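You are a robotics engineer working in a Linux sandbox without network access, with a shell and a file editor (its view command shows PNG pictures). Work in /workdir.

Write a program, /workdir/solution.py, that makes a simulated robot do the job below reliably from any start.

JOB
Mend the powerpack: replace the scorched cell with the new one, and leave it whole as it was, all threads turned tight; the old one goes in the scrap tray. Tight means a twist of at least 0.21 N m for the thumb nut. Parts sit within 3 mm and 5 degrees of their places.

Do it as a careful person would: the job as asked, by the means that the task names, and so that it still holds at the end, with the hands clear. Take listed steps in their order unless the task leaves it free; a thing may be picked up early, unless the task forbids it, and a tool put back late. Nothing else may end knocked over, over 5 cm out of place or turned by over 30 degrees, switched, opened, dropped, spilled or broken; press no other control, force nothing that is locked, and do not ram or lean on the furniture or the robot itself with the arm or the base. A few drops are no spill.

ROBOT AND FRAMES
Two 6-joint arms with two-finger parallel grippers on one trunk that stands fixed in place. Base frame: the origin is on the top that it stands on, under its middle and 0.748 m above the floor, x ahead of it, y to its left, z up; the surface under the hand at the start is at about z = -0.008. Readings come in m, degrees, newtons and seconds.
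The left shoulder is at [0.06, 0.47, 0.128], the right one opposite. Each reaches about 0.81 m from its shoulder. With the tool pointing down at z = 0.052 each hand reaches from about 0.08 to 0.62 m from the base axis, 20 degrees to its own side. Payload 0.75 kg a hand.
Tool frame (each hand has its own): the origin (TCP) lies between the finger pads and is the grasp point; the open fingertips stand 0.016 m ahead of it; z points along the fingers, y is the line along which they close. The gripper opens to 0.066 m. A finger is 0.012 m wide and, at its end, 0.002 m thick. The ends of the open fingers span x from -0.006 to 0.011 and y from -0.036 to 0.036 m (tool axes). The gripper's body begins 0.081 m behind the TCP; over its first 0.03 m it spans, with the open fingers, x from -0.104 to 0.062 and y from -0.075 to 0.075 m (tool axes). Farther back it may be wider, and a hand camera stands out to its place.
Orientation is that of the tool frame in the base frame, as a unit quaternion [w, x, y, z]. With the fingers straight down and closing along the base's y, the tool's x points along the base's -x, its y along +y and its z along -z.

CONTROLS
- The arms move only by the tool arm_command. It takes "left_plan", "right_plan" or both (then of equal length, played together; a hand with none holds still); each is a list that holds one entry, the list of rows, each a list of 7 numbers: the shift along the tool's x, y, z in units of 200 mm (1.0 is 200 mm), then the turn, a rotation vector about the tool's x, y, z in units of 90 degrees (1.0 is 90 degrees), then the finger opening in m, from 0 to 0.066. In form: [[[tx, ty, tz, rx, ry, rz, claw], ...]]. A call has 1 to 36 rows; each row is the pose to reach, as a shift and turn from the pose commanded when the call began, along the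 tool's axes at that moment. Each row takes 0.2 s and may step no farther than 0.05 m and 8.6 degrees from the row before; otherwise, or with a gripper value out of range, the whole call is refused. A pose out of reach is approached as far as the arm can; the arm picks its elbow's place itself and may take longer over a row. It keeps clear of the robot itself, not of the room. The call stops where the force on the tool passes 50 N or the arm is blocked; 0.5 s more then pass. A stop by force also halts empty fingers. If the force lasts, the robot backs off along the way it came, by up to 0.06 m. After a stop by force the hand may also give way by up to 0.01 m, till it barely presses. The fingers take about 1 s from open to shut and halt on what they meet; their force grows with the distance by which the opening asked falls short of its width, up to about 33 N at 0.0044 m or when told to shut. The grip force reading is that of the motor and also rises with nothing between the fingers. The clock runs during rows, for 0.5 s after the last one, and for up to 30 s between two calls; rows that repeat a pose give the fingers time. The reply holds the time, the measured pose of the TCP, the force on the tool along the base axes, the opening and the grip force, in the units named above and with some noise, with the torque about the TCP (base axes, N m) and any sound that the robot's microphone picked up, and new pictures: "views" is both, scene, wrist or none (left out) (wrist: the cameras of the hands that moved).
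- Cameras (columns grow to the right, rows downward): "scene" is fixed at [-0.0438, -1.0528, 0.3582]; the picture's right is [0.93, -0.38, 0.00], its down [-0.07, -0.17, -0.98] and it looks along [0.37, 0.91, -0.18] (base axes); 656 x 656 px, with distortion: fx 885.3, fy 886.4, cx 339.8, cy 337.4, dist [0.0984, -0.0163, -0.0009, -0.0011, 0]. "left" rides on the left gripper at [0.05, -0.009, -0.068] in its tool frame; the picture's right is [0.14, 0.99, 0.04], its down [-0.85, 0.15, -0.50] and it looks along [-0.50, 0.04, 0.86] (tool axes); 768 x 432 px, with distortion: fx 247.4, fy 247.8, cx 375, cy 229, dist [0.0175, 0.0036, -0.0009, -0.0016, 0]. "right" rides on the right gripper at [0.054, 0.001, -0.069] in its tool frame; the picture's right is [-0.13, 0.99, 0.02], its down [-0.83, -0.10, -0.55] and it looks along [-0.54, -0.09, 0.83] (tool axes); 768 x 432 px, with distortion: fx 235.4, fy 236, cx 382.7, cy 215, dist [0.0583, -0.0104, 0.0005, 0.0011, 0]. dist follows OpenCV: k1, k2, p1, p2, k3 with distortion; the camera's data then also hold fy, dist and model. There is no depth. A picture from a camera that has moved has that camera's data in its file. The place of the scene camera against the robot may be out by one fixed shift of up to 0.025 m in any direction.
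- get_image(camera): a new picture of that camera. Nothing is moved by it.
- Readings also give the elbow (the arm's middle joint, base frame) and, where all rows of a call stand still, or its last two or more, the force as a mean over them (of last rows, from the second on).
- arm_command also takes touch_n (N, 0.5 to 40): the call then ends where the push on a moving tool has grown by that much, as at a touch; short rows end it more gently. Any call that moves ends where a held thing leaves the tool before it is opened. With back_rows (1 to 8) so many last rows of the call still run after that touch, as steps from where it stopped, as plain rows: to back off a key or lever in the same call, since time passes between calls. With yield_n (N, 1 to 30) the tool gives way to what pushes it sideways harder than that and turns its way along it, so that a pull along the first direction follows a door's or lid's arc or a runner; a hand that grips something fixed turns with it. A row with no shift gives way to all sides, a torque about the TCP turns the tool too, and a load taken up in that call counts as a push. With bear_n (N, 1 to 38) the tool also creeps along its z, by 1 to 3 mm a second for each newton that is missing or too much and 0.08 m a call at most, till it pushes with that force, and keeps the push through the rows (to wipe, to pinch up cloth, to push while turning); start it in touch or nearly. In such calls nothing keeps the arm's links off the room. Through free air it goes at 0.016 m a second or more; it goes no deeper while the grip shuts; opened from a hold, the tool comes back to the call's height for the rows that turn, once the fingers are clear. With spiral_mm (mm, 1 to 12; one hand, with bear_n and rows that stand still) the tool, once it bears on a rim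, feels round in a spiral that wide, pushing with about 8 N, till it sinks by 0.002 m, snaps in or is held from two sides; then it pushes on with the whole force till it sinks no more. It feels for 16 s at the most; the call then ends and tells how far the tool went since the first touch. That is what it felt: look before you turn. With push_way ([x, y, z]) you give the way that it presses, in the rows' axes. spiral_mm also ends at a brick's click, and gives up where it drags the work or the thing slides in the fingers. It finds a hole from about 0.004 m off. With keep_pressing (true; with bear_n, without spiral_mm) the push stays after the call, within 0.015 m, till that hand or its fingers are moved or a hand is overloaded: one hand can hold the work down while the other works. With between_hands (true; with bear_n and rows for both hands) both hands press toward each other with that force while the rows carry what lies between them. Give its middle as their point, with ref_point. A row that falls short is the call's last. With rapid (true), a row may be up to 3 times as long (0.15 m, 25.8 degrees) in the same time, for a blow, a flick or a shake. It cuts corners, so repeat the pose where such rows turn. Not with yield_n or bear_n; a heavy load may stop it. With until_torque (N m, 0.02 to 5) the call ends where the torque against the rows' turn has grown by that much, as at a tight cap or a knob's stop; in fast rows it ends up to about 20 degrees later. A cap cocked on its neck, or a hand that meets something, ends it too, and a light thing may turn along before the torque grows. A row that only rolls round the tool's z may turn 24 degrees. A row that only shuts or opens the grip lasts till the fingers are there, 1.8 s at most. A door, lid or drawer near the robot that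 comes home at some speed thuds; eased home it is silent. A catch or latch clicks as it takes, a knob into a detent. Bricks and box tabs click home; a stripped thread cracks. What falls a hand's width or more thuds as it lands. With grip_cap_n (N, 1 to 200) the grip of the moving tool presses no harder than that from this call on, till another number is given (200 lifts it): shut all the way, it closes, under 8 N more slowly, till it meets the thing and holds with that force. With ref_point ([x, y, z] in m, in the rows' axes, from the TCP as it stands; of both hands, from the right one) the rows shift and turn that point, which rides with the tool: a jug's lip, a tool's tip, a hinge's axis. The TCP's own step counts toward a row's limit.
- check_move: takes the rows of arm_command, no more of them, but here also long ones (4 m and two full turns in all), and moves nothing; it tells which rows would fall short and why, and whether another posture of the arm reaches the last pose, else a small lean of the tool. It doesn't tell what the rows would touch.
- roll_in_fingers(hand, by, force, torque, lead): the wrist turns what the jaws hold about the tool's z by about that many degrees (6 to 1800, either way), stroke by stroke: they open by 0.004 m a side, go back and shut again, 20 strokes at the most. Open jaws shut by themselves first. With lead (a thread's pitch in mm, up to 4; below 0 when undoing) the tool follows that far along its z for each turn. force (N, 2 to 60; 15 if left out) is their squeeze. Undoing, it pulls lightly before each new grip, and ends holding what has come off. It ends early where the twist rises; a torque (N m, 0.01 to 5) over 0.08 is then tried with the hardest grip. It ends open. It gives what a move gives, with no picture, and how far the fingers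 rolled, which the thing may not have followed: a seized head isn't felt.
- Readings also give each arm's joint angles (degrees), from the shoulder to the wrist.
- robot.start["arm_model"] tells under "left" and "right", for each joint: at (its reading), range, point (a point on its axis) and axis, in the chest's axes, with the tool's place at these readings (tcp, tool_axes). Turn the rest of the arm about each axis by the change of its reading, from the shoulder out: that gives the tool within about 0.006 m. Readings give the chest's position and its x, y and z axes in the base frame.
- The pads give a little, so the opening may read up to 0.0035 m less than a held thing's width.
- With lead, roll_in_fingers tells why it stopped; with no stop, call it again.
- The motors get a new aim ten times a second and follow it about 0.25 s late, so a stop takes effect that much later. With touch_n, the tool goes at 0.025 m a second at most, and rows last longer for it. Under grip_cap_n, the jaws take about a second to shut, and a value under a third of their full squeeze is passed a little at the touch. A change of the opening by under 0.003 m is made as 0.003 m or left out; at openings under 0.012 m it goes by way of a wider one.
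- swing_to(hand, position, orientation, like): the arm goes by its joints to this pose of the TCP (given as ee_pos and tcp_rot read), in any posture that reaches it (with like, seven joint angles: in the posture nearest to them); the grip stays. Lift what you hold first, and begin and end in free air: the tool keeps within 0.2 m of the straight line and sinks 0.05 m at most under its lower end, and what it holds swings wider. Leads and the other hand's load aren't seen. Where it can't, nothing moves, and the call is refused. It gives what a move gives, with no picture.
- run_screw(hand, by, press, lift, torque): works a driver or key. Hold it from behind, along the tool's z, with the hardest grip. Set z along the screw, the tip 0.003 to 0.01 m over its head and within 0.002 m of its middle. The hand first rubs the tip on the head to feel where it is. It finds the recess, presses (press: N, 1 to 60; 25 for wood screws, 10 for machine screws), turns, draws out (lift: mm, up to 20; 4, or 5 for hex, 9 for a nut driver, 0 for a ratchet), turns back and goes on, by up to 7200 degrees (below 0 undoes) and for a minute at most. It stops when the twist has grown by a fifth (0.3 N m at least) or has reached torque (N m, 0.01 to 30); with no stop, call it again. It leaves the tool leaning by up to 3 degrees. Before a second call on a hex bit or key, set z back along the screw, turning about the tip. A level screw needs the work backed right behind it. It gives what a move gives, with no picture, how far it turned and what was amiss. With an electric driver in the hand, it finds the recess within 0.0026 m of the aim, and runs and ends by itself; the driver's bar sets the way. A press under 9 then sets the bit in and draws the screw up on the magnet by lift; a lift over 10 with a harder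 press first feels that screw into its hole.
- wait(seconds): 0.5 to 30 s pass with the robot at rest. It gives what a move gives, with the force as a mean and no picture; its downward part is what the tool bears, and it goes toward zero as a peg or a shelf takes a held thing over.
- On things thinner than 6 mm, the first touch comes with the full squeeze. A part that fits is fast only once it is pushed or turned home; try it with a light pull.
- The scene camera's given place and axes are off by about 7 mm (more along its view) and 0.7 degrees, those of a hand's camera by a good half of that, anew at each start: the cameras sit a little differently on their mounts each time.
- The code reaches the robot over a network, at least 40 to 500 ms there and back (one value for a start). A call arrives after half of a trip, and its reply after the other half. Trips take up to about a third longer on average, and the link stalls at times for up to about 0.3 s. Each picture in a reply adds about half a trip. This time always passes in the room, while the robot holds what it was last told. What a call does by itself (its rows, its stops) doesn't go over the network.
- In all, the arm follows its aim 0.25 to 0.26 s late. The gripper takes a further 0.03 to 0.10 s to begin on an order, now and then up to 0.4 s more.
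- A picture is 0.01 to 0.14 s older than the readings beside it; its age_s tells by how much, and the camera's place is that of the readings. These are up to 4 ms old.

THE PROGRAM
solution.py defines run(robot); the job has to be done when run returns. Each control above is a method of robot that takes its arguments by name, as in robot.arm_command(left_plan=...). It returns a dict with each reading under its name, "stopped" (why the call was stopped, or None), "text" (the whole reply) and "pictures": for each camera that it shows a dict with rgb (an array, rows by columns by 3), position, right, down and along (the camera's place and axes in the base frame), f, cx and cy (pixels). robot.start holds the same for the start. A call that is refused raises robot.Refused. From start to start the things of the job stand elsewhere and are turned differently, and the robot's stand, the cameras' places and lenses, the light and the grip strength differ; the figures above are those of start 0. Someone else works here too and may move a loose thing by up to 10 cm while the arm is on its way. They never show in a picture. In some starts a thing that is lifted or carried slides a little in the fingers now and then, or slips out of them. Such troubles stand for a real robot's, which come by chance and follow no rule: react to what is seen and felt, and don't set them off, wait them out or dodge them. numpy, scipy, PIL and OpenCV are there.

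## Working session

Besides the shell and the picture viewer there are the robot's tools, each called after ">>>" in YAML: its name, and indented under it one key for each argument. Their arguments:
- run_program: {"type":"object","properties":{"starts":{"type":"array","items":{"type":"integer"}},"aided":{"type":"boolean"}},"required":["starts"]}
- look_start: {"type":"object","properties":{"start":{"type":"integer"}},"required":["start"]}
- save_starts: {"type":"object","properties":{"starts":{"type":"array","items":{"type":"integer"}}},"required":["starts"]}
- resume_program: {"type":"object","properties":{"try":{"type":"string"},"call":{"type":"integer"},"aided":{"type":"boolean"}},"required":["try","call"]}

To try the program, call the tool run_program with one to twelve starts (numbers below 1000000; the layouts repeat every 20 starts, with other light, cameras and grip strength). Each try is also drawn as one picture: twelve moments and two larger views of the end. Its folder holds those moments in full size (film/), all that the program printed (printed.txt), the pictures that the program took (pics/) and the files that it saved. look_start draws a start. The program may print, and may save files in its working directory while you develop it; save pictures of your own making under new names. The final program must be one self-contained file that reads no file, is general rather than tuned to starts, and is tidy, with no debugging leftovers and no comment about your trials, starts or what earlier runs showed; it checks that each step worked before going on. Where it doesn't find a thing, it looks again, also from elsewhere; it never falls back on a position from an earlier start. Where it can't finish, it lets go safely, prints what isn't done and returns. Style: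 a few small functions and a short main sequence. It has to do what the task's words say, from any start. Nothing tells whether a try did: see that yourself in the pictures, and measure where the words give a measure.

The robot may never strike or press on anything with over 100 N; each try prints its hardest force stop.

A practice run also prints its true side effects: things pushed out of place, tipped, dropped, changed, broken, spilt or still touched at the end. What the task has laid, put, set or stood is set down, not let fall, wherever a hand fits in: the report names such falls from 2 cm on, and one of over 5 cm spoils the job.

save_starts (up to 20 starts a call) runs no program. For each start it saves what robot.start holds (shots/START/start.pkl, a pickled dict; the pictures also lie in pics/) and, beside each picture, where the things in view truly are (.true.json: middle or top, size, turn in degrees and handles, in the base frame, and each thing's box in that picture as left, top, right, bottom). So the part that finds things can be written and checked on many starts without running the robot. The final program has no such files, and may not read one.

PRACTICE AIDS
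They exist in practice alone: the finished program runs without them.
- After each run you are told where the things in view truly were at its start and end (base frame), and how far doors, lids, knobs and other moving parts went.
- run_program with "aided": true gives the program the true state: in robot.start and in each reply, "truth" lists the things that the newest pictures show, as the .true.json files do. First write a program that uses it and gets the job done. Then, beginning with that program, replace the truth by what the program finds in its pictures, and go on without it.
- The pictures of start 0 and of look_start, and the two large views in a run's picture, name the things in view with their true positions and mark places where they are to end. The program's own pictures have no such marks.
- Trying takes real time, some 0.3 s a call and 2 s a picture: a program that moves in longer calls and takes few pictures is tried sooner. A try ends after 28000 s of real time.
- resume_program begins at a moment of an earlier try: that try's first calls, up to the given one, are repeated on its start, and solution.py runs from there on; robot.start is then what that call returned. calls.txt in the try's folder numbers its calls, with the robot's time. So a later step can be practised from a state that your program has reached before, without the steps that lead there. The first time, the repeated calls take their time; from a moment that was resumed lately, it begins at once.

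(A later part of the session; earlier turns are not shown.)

```bash
cd /workdir; cat dev/tracing.py; cat dev/go.sh dev/lg.sh dev/log.sh dev/c.py dev/ed.py dev/build.sh; ls dev runs
```

```text
"""dev only: tracing wrapper round mend"""
import mend,pickle,numpy as np,cv2,os,time,functools,sys
from rec import Rec
from sv import draw
np.set_printoptions(precision=1,suppress=True,linewidth=250)
U=np.repeat([1e-3,np.pi/180],3);R=None;depth=[0]
def fmt(x):
    if isinstance(x,np.ndarray):return str(mend.twist(x)/U if x[2,2]>0 else np.r_[x[:3,3]*1e3,np.degrees(np.arctan2(-x[0,1],x[1,1]))]) if x.shape==(4,4) else str(x) if x.size<30 else '..'
    if isinstance(x,mend.Body):return x.kind
    if isinstance(x,mend.Arm):return x.side
    if isinstance(x,(float,np.floating)):return f'{x:.3f}'
    return str(x) if isinstance(x,(int,str,bool,np.bool_)) else ''
def log(*a):R.log(' '*depth[0],*a)
def hook(owner,name,after=None,before=True):
    f=getattr(owner,name,None)
    if f is None:return
    @functools.wraps(f)
    def g(*a,**k):
        if before:log('>',name,*map(fmt,a),f't{R.t:.0f}')
        depth[0]+=1
        try:r=f(*a,**k)
        except mend.Trouble as e:
            if not hasattr(e,'told'):log('TROUBLE in',name,e);e.told=1
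            raise
        finally:depth[0]-=1
        if after:
            s=after(r,*a,**k)
            if s:log(name,s)
        return r
    setattr(owner,name,g)
NAMES={'pack':'base','old cell':'scorch','tray':'tray','nut':'nut'}
def truth(b):
    ts=[t for t in R.truth_now if NAMES.get(b.kind,b.kind) in t['name']]
    if not ts:return ''
    t=min(ts,key=lambda t:np.linalg.norm(t['centre'][:2]-b.T[:2,3]))
    return f"err{(b.T[:3,3]-np.r_[t['centre'][:2],t['foot_top_z'][0]])*1e3} tilt{t['tilt']}"
def install(robot):
    global R
    R=Rec(robot);os.makedirs('ov',exist_ok=True);quiet=[0]
    look=mend.Arm.look
    def look2(a):
        v=look(a);v.n=R.npic;v.truth=R.truth_now
        pickle.dump(dict(table=v.table,T=v.T,q=v.q,gap=v.gap,hand=a.hand,side=a.side,truth=v.truth,pic={k:x for k,x in v.picture.items() if k!='rgb'},png=cv2.imencode('.png',v.picture['rgb'])[1]),open(f'ov/{v.n}.pkl','wb'));return v
    mend.Arm.look=look2
    match=mend.View.match
    def match2(v,b,guesses,others=(),*a,**k):
        T0=b.T;s=match(v,b,guesses,others,*a,**k)
        if not hasattr(v,'im'):v.im=v.picture['rgb'].copy()
        if s or not quiet[0]:
            draw(v.im,v,b,(0,255,0) if s else (255,0,255),others);cv2.imwrite(f'ov/{v.n}.jpg',v.im[:,:,::-1],[1,92])
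        if not quiet[0]:
            log('match',b.kind,f'{s:.2f} c{v.colour_share(b,others):.2f}','d',mend.twist(np.linalg.inv(T0)@b.T)/U,truth(b))
            with open(f'ov/{v.n}.pkl','ab') as f:pickle.dump((b,T0,guesses,others,a,k,s),f)
        return s
    mend.View.match=match2
    for n in('calibrate','discover'):
        def mk(f):
            def g(*a,**k):
                quiet[0]=1
                try:return f(*a,**k)
                finally:quiet[0]=0
            return g
        setattr(mend,n,mk(getattr(mend,n)))
    hook(mend,'adjust',lambda r,a,p,s,m:f'{a.side} {r}',False)
    hook(mend,'calibrate',lambda r,a,p,*k:f'{a.errors[:6]/U[3]} {a.errors[6:12]*1e3} {a.errors[12:]/U[3]} s{p.size:.3f} {fmt(p.T)} {truth(p)} '+str([round(t["size"][0]/.22,3) for t in R.truth_now if 'base' in t['name']]),False)
    hook(mend,'discover',lambda r,B,b,v:f'{b.kind} {fmt(b.T)}',False)
    hook(mend,'place_camera',lambda r,a,v:f'{a.mount[:3,3]*1e3} given {(np.linalg.inv(a.read_pose(R.start))@mend.camera_pose(R.start["pictures"][a.side]))[:3,3]*1e3}',False)
    err=lambda r,a,G,p=(0,0,0),*x,**k:f'{mend.gap_between(G@mend.pose(p),a.hand@mend.pose(p))/U} lag{(a.aim-a.q)[1]/U[3]:.2f}'
    hook(mend.Arm,'dip',err,False);hook(mend.Arm,'slide',err,False)
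    def st(r,a,G,p=(0,0,0),*x,**k):return str(mend.gap_between(G@mend.pose(p),a.true(a.landing(G,p))@mend.pose(p))/U)
    hook(mend.Arm,'settle',st,False)
    hook(mend.Arm,'wiggle',lambda r,a:fmt(a.hand),False)
    hook(mend.Arm,'set_claw',lambda r,a,o:not o and f'gap {a.gap}',False)
    hook(mend.Bench,'spot',lambda r,*a:fmt(r),False)
    hook(mend,'find_scorched',lambda r,*a:str(r.home),False)
    hook(mend,'stroke',lambda r,a,*x,**k:f'{fmt(a.hand)} gap {a.gap} lag{(a.aim-a.q)/U[3]}',False)
    hook(mend,'twist_home',lambda r,a,*x,**k:f'{r} {a.reply["left_wrist_torque"]} {fmt(a.hand)} gap {a.gap} lag{(a.aim-a.q)/U[3]}',False)
    for n in('locate','grasp','lay','enter','lift','set_down'):hook(mend,n)
    return R
def run(robot,resume=None,stop=99):
    R=install(robot);att=mend.attempt;k=[-1];first=0
    if resume:
        first=resume[1];R.n,R.npic,bench=pickle.load(open(f'/workdir/runs/{resume[0]}/state{first}.pkl','rb'))
        for a in bench.arms:a.robot=R
        for b in bench.things+bench.pack.parts:b.stack(b.parts) if b.kind=='pack' else b.shape(mend.SHAPES[b.kind])
        B=mend.Bench;init=B.__init__;B.__init__=lambda s,r:s.__dict__.update(bench.__dict__)
    def attempt(bench,step,*a):
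        k[0]+=1
        if k[0]<first:return True
        for x in bench.arms:x.robot=None
        if bench.clutter is not None:bench.clutter=bench.clutter.astype('float32')
        pickle.dump((R.n,R.npic,bench),open(f'state{k[0]}.pkl','wb'))
        for x in bench.arms:x.robot=R
        if k[0]>=stop:return True
        log('=== STEP',k[0],step.__name__,*map(fmt,a),f't{R.t:.0f} cpu{time.process_time():.0f}');return att(bench,step,*a)
    mend.attempt=attempt
    mend.run(R);log('END',f't{R.t:.0f} cpu{time.process_time():.0f}')
# go.sh [RUN STEP] [stop] : write the dev solution
sh /workdir/dev/build.sh; cd /workdir
A=""; if [ -n "$2" ]; then D=$(basename $(ls -d runs/$1* | head -1)); A=",resume=('$D',$2)"; [ -n "$3" ] && A="$A,stop=$3"; grep "STEP $2 " runs/$D/log.txt; fi
printf "import sys; sys.path.insert(0,'/workdir/dev')\nimport tracing\ndef run(robot): tracing.run(robot$A)\n" > solution.py
# lg.sh RUN [from step] [to step]
sh /workdir/dev/log.sh $1 ${4:-140} | awk -v a=${2:-1} -v b=${3:-99} '/=== STEP/{s=$5} s>=a&&s<=b' | grep -v "> l[oia]\|> set_down\|> grasp\|> enter"
cat /workdir/runs/$1*/log.txt | sed -E 's/([0-9]\.[0-9]{4})[0-9]+/\1/g; s/ +/ /g; s/\[ /[/g; s/, / /g' | cut -c1-${2:-250}
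import sys,pickle,glob,numpy as np
np.set_printoptions(precision=3,suppress=True,linewidth=200)
f=open(glob.glob(f'/workdir/runs/{sys.argv[1]}*/calls.pkl')[0],'rb');a,b=map(int,sys.argv[2:4]);s=(sys.argv+['left'])[4]
while 1:
    try:n,p,name,k,r=pickle.load(f)
    except EOFError:break
    if a<=n<=b and name!='get_image':
        pl=k.get(s+'_plan',[[[]]])[0]
        print(n,name[:3],len(pl),np.array(pl[-1]),r['time_s'],r[s+'_ee_pos'],r[s+'_joint angles'],'F',r[s+'_wrist_force'],r[s+'_wrist_torque'],r[s+'_finger_gap'])
import glob
def sub(a,b):
    fs=[f for f in glob.glob('/workdir/src/*.py') if a in open(f).read()]
    assert len(fs)==1,(fs,a)
    s=open(fs[0]).read();assert s.count(a)==1,(fs,a,s.count(a));open(fs[0],'w').write(s.replace(a,b))
def cut(a,z,b):
    """replace from a up to (not including) z"""
    fs=[f for f in glob.glob('/workdir/src/*.py') if a in open(f).read()]
    assert len(fs)==1,(fs,a)
    s=open(fs[0]).read();assert s.count(a)==1,a;i=s.index(a);j=s.index(z,i+1) if z else len(s);open(fs[0],'w').write(s[:i]+b+s[j:])
cd /workdir && cat src/*.py > dev/mend.py
dev:
__pycache__
a1.py
a2.py
a3.py
a4.py
a5.py
a6.py
a7.py
a8.py
aims.py
arm0.py
big.py
build.sh
c.py
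calls.py
common.py
ed.py
exp15.py
exp18.py
exp20.py
fit2.py
g1.py
go.sh
l.py
lg.sh
log.sh
mend.py
ortho.py
ov.py
peek.py
rec.py
rm.py
shapefit.py
show.py
sv.py
t1.py
t2.py
t3.py
t4.py
t5.py
t6.py
tracing.py
vis0.py

runs:
002_start0
003_start0
003_start1
003_start7
004_start0
004_start1
005_start0
005_start1
006_start0
006_start1
007_start0
007_start1
008_start0
009_start0
010_start0
011_start0
012_start0
013_start0
014_start0
015_start0
016_start0
017_start0
018_start0
019_start0
020_start0
021_start0
022_start0
023_start0
024_start20
024_start21
024_start22
024_start23
024_start24
024_start25
024_start26
024_start27
024_start28
024_start29
025_start26
025_start30
025_start31
025_start32
025_start33
025_start34
025_start35
025_start36
025_start37
025_start38
025_start39
026_start11
026_start17
027_start17
028_start17
029_start17
030_start17
031_start0
031_start11
031_start17
031_start22
031_start25
031_start3
031_start34
031_start38
032_start3
033_start3
034_start3
035_start3
```

```bash
cd /workdir; sh dev/lg.sh 035 16 99 200 | head -90
```

```text
[616 p145] === STEP 16 put_on nut t1686 cpu19
[618 p146] match pack 0.82 c0.86 d [-0.6 -0.4 -0.1 -0.1 0. 0. ] err[-12.6 -4. -0.3] tilt0
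[620 p147] match nut 0.79 c1.00 d [-1.3 0.1 1.2 -0.1 -0.1 -1.7] err[-7.1 -3.8 0.9] tilt0
[622 p148] match nut 0.85 c1.00 d [0.3 -0.1 0.6 0. -0.4 1. ] err[-6.9 -4.1 1.5] tilt0
[629 p148] settle [-0.7 0.5 0. -0.2 -0.1 0.2]
[631 p148] dip [-0.8 0.5 0.1 -0.2 -0.2 -0.1] lag0.05
[632 p148] set_claw gap 0.0269
[634 p149] match nut 0.56 c1.00 d [1.1 -1. -1.3 -0.1 -1.4 -0.4] err[-5.5 -4.6 3.4] tilt9
[637 p150] match nut 0.69 c1.00 d [-0.2 -0. 0.1 0. 0.2 0.4] err[-10.3 -4.9 0.1] tilt2
[637 p150] match pack 0.71 c0.40 d [0.1 -0. -0. -0.4 0.4 0.1] err[-12.5 -4.2 -0.3] tilt0
[640 p150] settle [-0.3 0.1 -0. -0.4 -0.1 0.1]
[641 p150] dip [0.1 0.1 -4.4 0.2 0.4 0. ] lag0.33
[642 p151] match nut 0.77 c1.00 d [0.3 0. 0.1 0. -1.5 -0.3] err[-10.3 -4.1 1.1] tilt1
[643 p151] stroke [304.9 221.4 139.6 161.9] gap 0.0269 lag[0.3 -0.5 -0.7 0.5 0.2 -0.3]
[645 p151] stroke [304. 221.9 139.1 162.1] gap 0.0273 lag[0.3 -0.9 -0.7 0.3 -0.1 -0.4]
[647 p151] stroke [304.6 223.2 139.1 161.9] gap 0.0269 lag[0.4 -0.5 -0.7 0.6 -0.3 -0.2]
[649 p151] arm_command STOP stopped in row 13 (left hand): the held thing left the tool; the commanded pose is now the measured one
[650 p151] TROUBLE in stroke stopped in row 13 (left hand): the held thing left the tool; the commanded pose is now the measured one
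[660 p151] twist_home False [0.03 0.02 0.01] [301.3 220. 139.8 -86.8] gap 0.0 lag[-0. -0.9 -0.5 0. 0.1 -0.3]
[662 p151] stroke [300.6 220.2 135.4 162.3] gap 0.0 lag[-0.1 -0.2 -0.5 0.1 -0.1 -0.8]
[664 p151] stroke [300.3 219.3 136.4 162.1] gap 0.0 lag[-0.1 -0.9 -0.5 -0.1 0. -0.6]
[666 p151] stroke [300.4 219.9 134.6 161.8] gap 0.0 lag[-0. -0.3 -0.5 -0.2 -0.1 -0.2]
[668 p151] stroke [300.2 219.9 134.5 161.7] gap 0.0 lag[-0. -0.2 -0.5 -0.2 -0.2 -0.1]
[670 p151] stroke [299.9 219.3 132.7 162. ] gap 0.0 lag[-0.2 -0.2 -0.4 -0.1 -0.2 -0.5]
[672 p151] stroke [300.3 219.7 133.2 162. ] gap 0.0 lag[-0.1 -0.3 -0.4 -0. -0.2 -0.4]
[674 p151] stroke [300.2 219.6 129.8 162.2] gap 0.0 lag[-0.2 -0.1 -0.4 -0. -0.2 -0.8]
[676 p151] stroke [299.8 219.1 132.7 161.9] gap 0.0 lag[-0.2 -0.9 -0.4 -0.1 -0.2 -0.4]
[678 p151] stroke [300.7 219.1 131.9 162.2] gap 0.0 lag[-0. -0.2 -0.4 -0.2 -0. -0.5]
[680 p151] stroke [300.5 220.1 132.6 161.7] gap 0.0 lag[-0.1 -0.2 -0.4 0.1 -0.3 -0.3]
[685 p152] match pack 0.55 c0.51 d [-8.3 0.4 -1. -0.4 -0.3 -14.4] err[-13.4 -6.4 -1.3] tilt0
[688 p153] match nut 0.82 c1.00 d [0.5 -0.7 4.9 -0.1 -0.3 4.4] err[-10.7 -5.9 1.4] tilt0
[690 p153] settle [-0.2 0.1 -0. -0.2 0. 0.1]
[692 p153] dip [-0.5 0.5 -1.6 -0.1 0.2 0.2] lag-0.12
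[693 p153] set_claw gap 0.0269
[694 p153] stroke [327.7 222.5 133.2 164.4] gap 0.0269 lag[0. -0.5 -0.5 0. 0.1 -0.2]
[696 p153] stroke [327.9 222.6 132.4 165.7] gap 0.0269 lag[0.1 -0.4 -0.5 -0.1 0.1 -1.3]
[698 p153] arm_command STOP stopped in row 12 (left hand): the held thing left the tool; the commanded pose is now the measured one
[699 p153] TROUBLE in stroke stopped in row 12 (left hand): the held thing left the tool; the commanded pose is now the measured one
[709 p153] twist_home False [-0.19 -0.23 -0.03] [320.6 222.9 133.2 -66.1] gap 0.0 lag[0. -1. -0.5 0.1 0. -0.5]
[711 p153] stroke [321.7 224.2 131.9 164.6] gap 0.0 lag[0.1 0. -0.3 0.4 -0.3 -0.5]
[713 p153] stroke [320. 221.4 132.9 164.4] gap 0.0 lag[-0.2 0.1 -0.2 0.1 -0.3 -0.6]
[715 p153] stroke [321.8 223.7 129.8 164.3] gap 0.0 lag[0.2 -0.1 -0.3 0.1 -0.2 -0. ]
[717 p153] stroke [321.1 224.2 133.3 164.6] gap 0.0 lag[0.1 -0.6 -0.4 0.3 -0.3 -0.6]
[719 p153] stroke [320.8 223. 130.5 164.7] gap 0.0 lag[-0.1 -0.2 -0.2 0.3 -0.4 -0.8]
[721 p153] stroke [320.6 224.3 131.9 164.5] gap 0.0 lag[0.2 -0.6 -0.3 0.1 -0.5 -0.3]
[723 p153] stroke [321.3 222.9 130.2 164.9] gap 0.0 lag[0.1 -0.1 -0.2 -0. -0.4 -0.7]
[725 p153] stroke [321.1 223.4 131.7 164.6] gap 0.0 lag[0.1 -0.4 -0.3 0.1 -0.3 -0.4]
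[727 p153] stroke [320.6 223.5 131.2 164.7] gap 0.0 lag[0.1 -0.2 -0.3 0.1 -0.4 -0.6]
[729 p153] stroke [320.9 223.9 132. 164.5] gap 0.0 lag[0.1 -0.3 -0.3 0.2 -0.4 -0.4]
[731 p153] stroke [320.5 223.3 129. 164.6] gap 0.0 lag[0.1 -0.2 -0.2 -0.1 -0.5 -0.4]
[736 p154] match pack 0.62 c0.60 d [-27.5 -17.7 -0.5 -0.5 -0.1 -16.4] err[-10.5 -2.4 -0.8] tilt0
[738 p155] match pack 0.73 c0.64 d [3.8 -1.2 0. -0.3 0.1 0.1] err[-12.9 -4.8 -0.3] tilt0
[741 p156] match nut 0.81 c1.00 d [-0.4 -1.2 1.3 -0. -0.3 4.8] err[-10.5 -5.7 0.9] tilt0
[747 p156] settle [0.2 0.2 -0. -0.5 0.1 0.1]
[749 p156] dip [0.1 0.1 -1.4 -0.5 0.3 0. ] lag-0.35
[750 p156] set_claw gap 0.0269
[751 p156] arm_command STOP stopped in row 10 (left hand): the held thing left the tool; the commanded pose is now the measured one
[752 p156] TROUBLE in stroke stopped in row 10 (left hand): the held thing left the tool; the commanded pose is now the measured one
[762 p156] twist_home False [-0.11 -0.28 0.04] [337.2 231.4 133.8 -46. ] gap 0.0 lag[-0. -1. -0.5 0.2 0.1 -0.2]
[763 p156] arm_command STOP stopped in row 11 (left hand): the arm was blocked (hand on something outside); the commanded pose is now the measured one
[768 p157] match pack 0.54 c0.39 d [-12.6 -56.9 1.3 0. 0.4 -2.3] err[-10.8 -4.4 1. ] tilt0
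[770 p158] match pack 0.72 c0.58 d [-0.4 -1.3 0.3 -0.5 0.2 0.1] err[-12.2 -3.9 -0. ] tilt0
[773 p159] match nut 0.80 c1.00 d [-0.3 -1. 1.9 -0. -0.3 -8.7] err[-9.7 -4.6 1.7] tilt0
[775 p159] settle [-0.1 -0.4 -0. 0.4 0.2 0.3]
[777 p159] dip [-0.6 -0.1 0.5 0.2 0.3 0.3] lag-0.16
[778 p159] set_claw gap 0.0269
[779 p159] arm_command STOP stopped in row 11 (left hand): the held thing left the tool; the commanded pose is now the measured one
[780 p159] TROUBLE in stroke stopped in row 11 (left hand): the held thing left the tool; the commanded pose is now the measured one
[790 p159] twist_home False [-0.22 -0.22 0.05] [312. 291.1 139.2 -77.6] gap 0.0 lag[0.1 -0.8 -0.5 0.1 -0.1 -0.4]
[792 p159] stroke [314.1 295.6 138.7 171.6] gap 0.0 lag[0.5 0.1 -0.4 0.8 -0.5 -0.7]
[794 p159] stroke [312.7 293.2 138.2 170.8] gap 0.0 lag[0.3 -0. -0.3 0.4 -0.6 0. ]
[796 p159] stroke [312.2 292.6 138.1 171.2] gap 0.0 lag[0.2 -0. -0.3 0.4 -0.6 -0.5]
[797 p159] arm_command STOP stopped in row 16 (left hand): the arm was blocked (hand on something outside); the commanded pose is now the measured one
[802 p160] match pack 0.57 c0.47 d [-30.5 -55.6 -0.7 -0. -0.2 -12.3] err[-11.3 -4.6 -1. ] tilt0
[804 p161] match pack 0.72 c0.58 d [-1.3 -1.3 1.1 -0.7 0.3 0.2] err[-10.4 -2.6 0.8] tilt0
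[807 p162] match nut 0.84 c1.00 d [-1.1 -0.5 1.4 0. -0.3 5.6] err[-9.6 -5.2 2.1] tilt0
[810 p162] settle [-0.4 0.1 -0. 0.1 -0.1 0. ]
[812 p162] dip [-0.2 0.6 -0.5 0.2 -0.1 0.1] lag0.18
[813 p162] set_claw gap 0.0269
[814 p162] arm_command STOP stopped in row 7 (left hand): the held thing left the tool; the commanded pose is now the measured one
[815 p162] TROUBLE in stroke stopped in row 7 (left hand): the held thing left the tool; the commanded pose is now the measured one
[825 p162] twist_home False [0.06 0.18 0.04] [305.1 320.9 133.6 2.8] gap 0.0 lag[-0. -0.7 -0.5 0.1 0.1 -0.7]
[827 p162] stroke [305.7 320.8 132. 177. ] gap 0.0 lag[0. -0.2 -0.3 0.1 0. -0.4]
[829 p162] stroke [305.9 320.3 132.4 177. ] gap 0.0 lag[-0. -0.8 -0.3 0.1 0. -0.5]
[831 p162] stroke [305.3 320.6 132.4 176.6] gap 0.0 lag[-0. -0.9 -0.3 0. -0.1 -0.1]
[833 p162] stroke [305.8 320.1 132.4 177.1] gap 0.0 lag[-0.1 -0.8 -0.3 0.1 0. -0.6]
[835 p162] stroke [306. 320.9 132.4 176.7] gap 0.0 lag[0.1 -0.7 -0.3 0. -0.1 0. ]
[837 p162] stroke [306. 320.3 132.5 177.1] gap 0.0 lag[-0. -0.8 -0.2 0.1 -0. -0.5]
[839 p162] stroke [306. 319.8 132.5 176.8] gap 0.0 lag[-0.1 -0.8 -0.2 0. 0.1 -0.3]
[841 p162] stroke [305.5 320.5 131.8 176.8] gap 0.0 lag[0. -1.2 -0.4 0. 0. -0.2]
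```

```bash
cd /workdir/dev; python c.py 035 641 651; python c.py 035 692 700; python c.py 035 749 753; cat ../runs/035_start3/printed.txt | tail -20; ls ../runs/035_start3 ../runs/035_start3/film; cat rec.py
```

```text
641 arm 11 [-0.002  0.005  0.108 -0.026 -0.028  0.001  0.   ] 1754.0 [0.3134, 0.2184, 0.1433] [45.5, -0.2, 0.0, 106.7, -1.4, 70.5, 138.3] F [-1.8, 1.9, 1.0] [0.13, -0.01, -0.01] 0.0269
643 arm 22 [-0.    -0.    -0.023  0.001  0.008 -0.713  0.   ] 1761.5 [0.3151, 0.2207, 0.1416] [45.2, 0.0, 0.0, 106.8, -1.7, 70.3, -157.2] F [3.5, -0.7, -0.1] [0.33, -0.11, 0.02] 0.0269
644 arm 19 [ 0.    -0.    -0.012  0.     0.005  0.5    0.   ] 1766.8 [0.3145, 0.2199, 0.1415] [45.3, 0.0, 0.0, 106.8, -1.5, 70.3, 157.3] F [5.8, -2.8, 0.5] [0.28, 0.14, 0.0] 0.0285
645 arm 24 [-0.     0.     0.001 -0.    -0.    -0.5    0.   ] 1772.4 [0.3142, 0.2213, 0.1411] [45.2, 0.0, 0.0, 106.9, -1.6, 70.6, -157.1] F [1.3, 1.3, 0.9] [0.27, 0.02, 0.08] 0.0273
646 arm 19 [ 0.  -0.  -0.   0.   0.   0.5  0. ] 1777.7 [0.3129, 0.22, 0.1413] [45.3, 0.0, 0.0, 106.9, -1.2, 70.5, 157.3] F [0.2, 1.0, -0.3] [0.2, 0.14, 0.0] 0.0269
647 arm 23 [-0.     0.     0.013 -0.    -0.005 -0.5    0.   ] 1783.4 [0.3148, 0.2226, 0.1411] [45.1, 0.1, 0.0, 106.9, -1.8, 70.8, -157.3] F [-0.2, 4.4, 0.0] [0.26, 0.07, 0.0] 0.0269
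648 arm 19 [ 0.    -0.    -0.012  0.     0.004  0.5    0.   ] 1788.8 [0.3137, 0.2194, 0.1412] [45.4, 0.1, 0.0, 106.9, -1.4, 70.3, 157.5] F [4.5, -1.4, 1.0] [0.21, 0.16, 0.06] 0.0269
649 arm 24 [-0.     0.001  0.027 -0.    -0.01  -0.5    0.   ] 1793.1 [0.3132, 0.219, 0.1413] [45.4, 0.1, 0.0, 106.8, -1.2, 70.5, -8.0] F [0.0, 0.9, -1.2] [-0.08, -0.05, -0.02] 0.0
650 swi 1 [] 1794.0 [0.3132, 0.2189, 0.1407] [45.4, 0.2, 0.0, 106.8, -1.2, 70.5, -8.0] F [-0.1, -0.5, 2.8] [-0.04, -0.04, 0.02] 0.0
651 arm 3 [-0.011  0.001 -0.038 -0.002 -0.014  0.044  0.   ] 1795.3 [0.313, 0.2191, 0.1408] [45.4, 0.2, 0.0, 106.8, -1.2, 70.6, -11.8] F [-0.5, 0.1, -0.8] [0.14, 0.11, 0.02] 0.0
692 arm 4 [ 0.     0.001  0.017 -0.003 -0.004  0.     0.037] 1966.7 [0.3381, 0.2223, 0.1359] [42.6, 3.4, 0.0, 103.8, -1.8, 70.4, 143.0] F [-6.6, 5.1, -1.0] [-0.07, -0.04, 0.02] 0.0374
693 arm 3 [-0.002  0.    -0.023  0.004  0.008 -0.001  0.   ] 1968.2 [0.3383, 0.2224, 0.136] [42.6, 3.4, 0.0, 103.7, -1.8, 70.4, 143.1] F [2.1, -2.4, 0.0] [0.3, 0.11, 0.01] 0.0269
694 arm 23 [-0.     0.001  0.018 -0.001 -0.006 -0.661  0.   ] 1975.5 [0.338, 0.2223, 0.1353] [42.6, 3.5, 0.0, 103.8, -1.8, 70.4, -157.3] F [-1.5, 0.5, -0.2] [0.23, 0.07, 0.11] 0.0269
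695 arm 19 [ 0.    -0.    -0.015  0.     0.005  0.5    0.   ] 1980.8 [0.3383, 0.2224, 0.1354] [42.5, 3.5, 0.0, 103.8, -1.7, 70.4, 157.2] F [0.5, -0.1, 0.9] [-0.16, 0.03, -0.02] 0.0269
696 arm 23 [-0.     0.001  0.023 -0.    -0.008 -0.5    0.   ] 1986.2 [0.3382, 0.2224, 0.1344] [42.5, 3.6, 0.0, 103.8, -1.7, 70.4, -156.2] F [-1.3, 0.3, 0.6] [0.14, 0.18, 0.34] 0.0269
697 arm 19 [ 0.001 -0.    -0.019  0.     0.007  0.5    0.   ] 1991.5 [0.3384, 0.2225, 0.1345] [42.6, 3.6, 0.0, 103.8, -1.8, 70.4, 157.4] F [2.9, -3.5, 0.8] [-0.04, 0.07, -0.01] 0.0269
698 arm 24 [-0.     0.001  0.024 -0.    -0.008 -0.5    0.   ] 1995.0 [0.3329, 0.2187, 0.135] [43.1, 3.5, 0.0, 103.7, -1.0, 70.9, 7.6] F [-2.4, 1.5, 2.3] [-0.12, -0.26, 0.0] 0.0
699 swi 1 [] 1996.0 [0.3325, 0.2188, 0.135] [43.1, 3.6, 0.0, 103.7, -1.0, 71.0, 7.6] F [-1.6, 1.4, 4.7] [-0.08, -0.16, 0.04] 0.0
700 arm 3 [-0.009 -0.002 -0.044  0.002 -0.014  0.044  0.   ] 1997.3 [0.3322, 0.2198, 0.135] [43.1, 3.5, 0.0, 103.7, -1.0, 71.2, 4.1] F [-2.0, 3.1, -0.7] [-0.13, -0.13, 0.07] 0.0
749 arm 4 [-0.     0.001  0.014 -0.003 -0.004  0.     0.037] 2202.4 [0.3558, 0.2358, 0.1335] [39.1, 4.4, 0.0, 102.9, -1.4, 70.2, 143.0] F [-7.8, 5.7, -3.0] [-0.25, -0.22, -0.02] 0.0374
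750 arm 3 [-0.002 -0.001 -0.023  0.002  0.006  0.     0.   ] 2204.1 [0.3556, 0.2359, 0.1337] [39.1, 4.4, 0.0, 102.9, -1.4, 70.3, 143.1] F [1.9, -2.1, -0.4] [0.21, 0.19, 0.03] 0.0269
751 arm 23 [-0.     0.     0.003 -0.    -0.001 -0.661  0.   ] 2207.2 [0.3481, 0.2304, 0.1351] [39.9, 4.2, 0.0, 102.9, -0.3, 71.1, 25.2] F [-3.8, 3.0, -0.1] [-0.29, -0.11, -0.01] 0.0
752 swi 1 [] 2208.2 [0.3479, 0.2307, 0.135] [39.9, 4.2, 0.0, 102.9, -0.3, 71.2, 25.2] F [-2.0, 1.4, 4.2] [-0.26, -0.05, 0.04] 0.0
753 arm 3 [-0.008 -0.004 -0.044  0.006 -0.013  0.043  0.   ] 2209.5 [0.3476, 0.2313, 0.1352] [39.8, 4.2, 0.0, 102.9, -0.1, 71.3, 21.8] F [-2.1, 1.7, 4.2] [-0.01, -0.02, 0.19] 0.0
put on bar: the fingers missed the bar
put on nut: the nut does not come tight
put on nut: the nut does not come tight
put on nut: stopped in row 11 (left hand): the arm was blocked (hand on something outside); the commanded pose is now the measured one
put on nut: stopped in row 16 (left hand): the arm was blocked (hand on something outside); the commanded pose is now the measured one
put on nut: the nut does not come tight
Not done: put on nut, put on nut, put pack back, clear hands
../runs/035_start3:
calls.pkl
calls.txt
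film
film.png
log.txt
ov
pics
printed.txt
solution.py
state11.pkl
state12.pkl
state13.pkl
state14.pkl
state15.pkl
state16.pkl

../runs/035_start3/film:
00_1213s.png
01_1277s.png
02_1416s.png
03_1493s.png
04_1573s.png
05_1743s.png
06_1840s.png
07_2044s.png
08_2159s.png
09_2276s.png
10_2527s.png
11_2544s.png
"""dev only: records calls and replies"""
import pickle, numpy as np, time
np.set_printoptions(precision=2,suppress=True,linewidth=200)
class Rec:
    def __init__(s,robot):
        s.r=robot;s.start=robot.start;s.Refused=robot.Refused;s.n=0;s.npic=0;s.f=open('calls.pkl','wb');s.truth={};s.logf=open('log.txt','w');s.last=robot.start;s.t=0;s.truth_now=[]
    def log(s,*a):
        print(f'[{s.n} p{s.npic}]',*a,file=s.logf,flush=True)
    def __getattr__(s,name):
        def call(**k):
            s.n+=1
            try: r=getattr(s.r,name)(**k)
            except s.Refused as e:
                s.log('REFUSED',name,e);raise
            if r.get('pictures'):s.npic+=1;s.truth_now=r.get('truth') or []
            s.last=r;s.t=r.get('time_s',s.t)
            pickle.dump((s.n,s.npic,name,k,{a:b for a,b in r.items() if a!='pictures'}),s.f);s.f.flush()
            extra=[l for l in r['text'].split('\n') if not l.startswith(('left_','right_','chest','time_s','left joints','right joints','taken','head'))]
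            extra=[l for l in extra if not l.startswith("stops so far")]
            if r.get("stopped") or (extra and name!='check_move'):s.log(name,'STOP' if r.get('stopped') else '',' | '.join(extra) or r.get('stopped'))
            return r
        return call
```

```bash
cd /workdir; grep -l "torque grew" runs/*/log.txt; grep -c roll_in runs/*/calls.txt | grep -v ":0"; for r in $(grep -l "torque grew" runs/*/log.txt); do echo == $r; grep -B3 -A12 "torque grew" $r | cut -c1-220 | head -50; done
```

```text
runs/020_start0/log.txt
runs/021_start0/log.txt
runs/008_start0/calls.txt:4
== runs/020_start0/log.txt
[78 p11] 0.14104816742394521 [-87.59   1.45 120.43  -0.37   0.44  35.27] [(' base', [0.358, 0.124, 0.056], -81.0, 0), ('b nut', [0.344, 0.211, 0.119], -178.0, 0)]
[79 p11] 5 True [  4.51   0.96 -14.68] 0.026 [ 0.08  0.2  -0.07  0.63 -0.04 -0.62] [0.53, 0.02, 0.07] -157.55934713498544
[81 p12] 0.14661743731330068 [-87.51   1.25 119.69  -0.47   0.42  33.53] [(' base', [0.358, 0.124, 0.056], -81.0, 0), ('b nut', [0.344, 0.211, 0.118], -133.0, 0)]
[82 p12] arm_command STOP stopped in row 8 (left hand): the torque grew by the amount asked; the commanded pose is now the measured one
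[82 p12] 6 False [  2.53   0.06 -15.66] 0.026 [0. 0. 0. 0. 0. 0.] [-0.26, -0.35, -0.08] 132.43467123142813
[83 p13] [(' base', [0.358, 0.124, 0.057], -81.0, 0), ('b nut', [0.344, 0.211, 0.118], -157.0, 0)]
== runs/021_start0/log.txt
[4 p1] 0.7292477140454011 [ 341.92  209.97  110.18   -0.16    0.36 -131.54]
[8 p1] [ 0.19  0.7   2.24 -0.19 -0.31  0.26]
[9 p1] arm_command STOP stopped in row 11 (left hand): the torque grew by the amount asked; the commanded pose is now the measured one
[9 p1] 0 False [-0.08  0.47  1.8 ] 0.0258 [0. 0. 0. 0. 0. 0.] [0.12, 0.09, -0.09] 88.36226276437596
[10 p2] [(' base', [0.356, 0.123, 0.057], -80.0, 0), ('b nut', [0.34, 0.21, 0.118], 160.0, 0)]
[12 p3] -0.64 0.03 87.5 [-0.05  0.47  1.81] [(' base', [0.356, 0.123, 0.057], -80.0, 0), ('b nut', [0.34, 0.21, 0.118], 159.0, 0)]
[14 p4] -0.65 0.05 86.01 [-0.06  0.48  1.81] [(' base', [0.356, 0.123, 0.057], -80.0, 0), ('b nut', [0.34, 0.21, 0.118], 157.0, 0)]
[16 p5] -0.71 0.06 84.57 [-0.06  0.46  1.81] [(' base', [0.356, 0.123, 0.057], -80.0, 0), ('b nut', [0.34, 0.21, 0.118], 156.0, 0)]
[18 p6] -0.59 0.04 82.96 [-0.08  0.46  1.8 ] [(' base', [0.356, 0.123, 0.057], -80.0, 0), ('b nut', [0.34, 0.21, 0.118], 154.0, 0)]
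[20 p7] -0.87 0.03 81.74 [-0.03  0.48  1.82] [(' base', [0.356, 0.123, 0.057], -80.0, 0), ('b nut', [0.34, 0.21, 0.118], 153.0, 0)]
[22 p8] -0.71 0.04 80.07 [-0.06  0.46  1.81] [(' base', [0.356, 0.123, 0.057], -80.0, 0), ('b nut', [0.34, 0.21, 0.118], 151.0, 0)]
[24 p9] -0.62 0.06 78.48 [-0.07  0.37  1.53] [(' base', [0.356, 0.123, 0.057], -80.0, 0), ('b nut', [0.34, 0.21, 0.118], 150.0, 0)]
[26 p10] -0.94 0.03 77.31 [-0.04  0.37  1.55] [(' base', [0.356, 0.123, 0.057], -80.0, 0), ('b nut', [0.34, 0.21, 0.118], 148.0, 0)]
[27 p10] press [ -0.08   0.46   1.76  -0.06  -0.35 -79.82] [-9.3, 9.2, 34.9]
[29 p11] -0.61 0.04 76.41 [-0.01  0.42  1.67] [(' base', [0.356, 0.123, 0.056], -80.0, 0), ('b nut', [0.34, 0.21, 0.118], 148.0, 0)]
```

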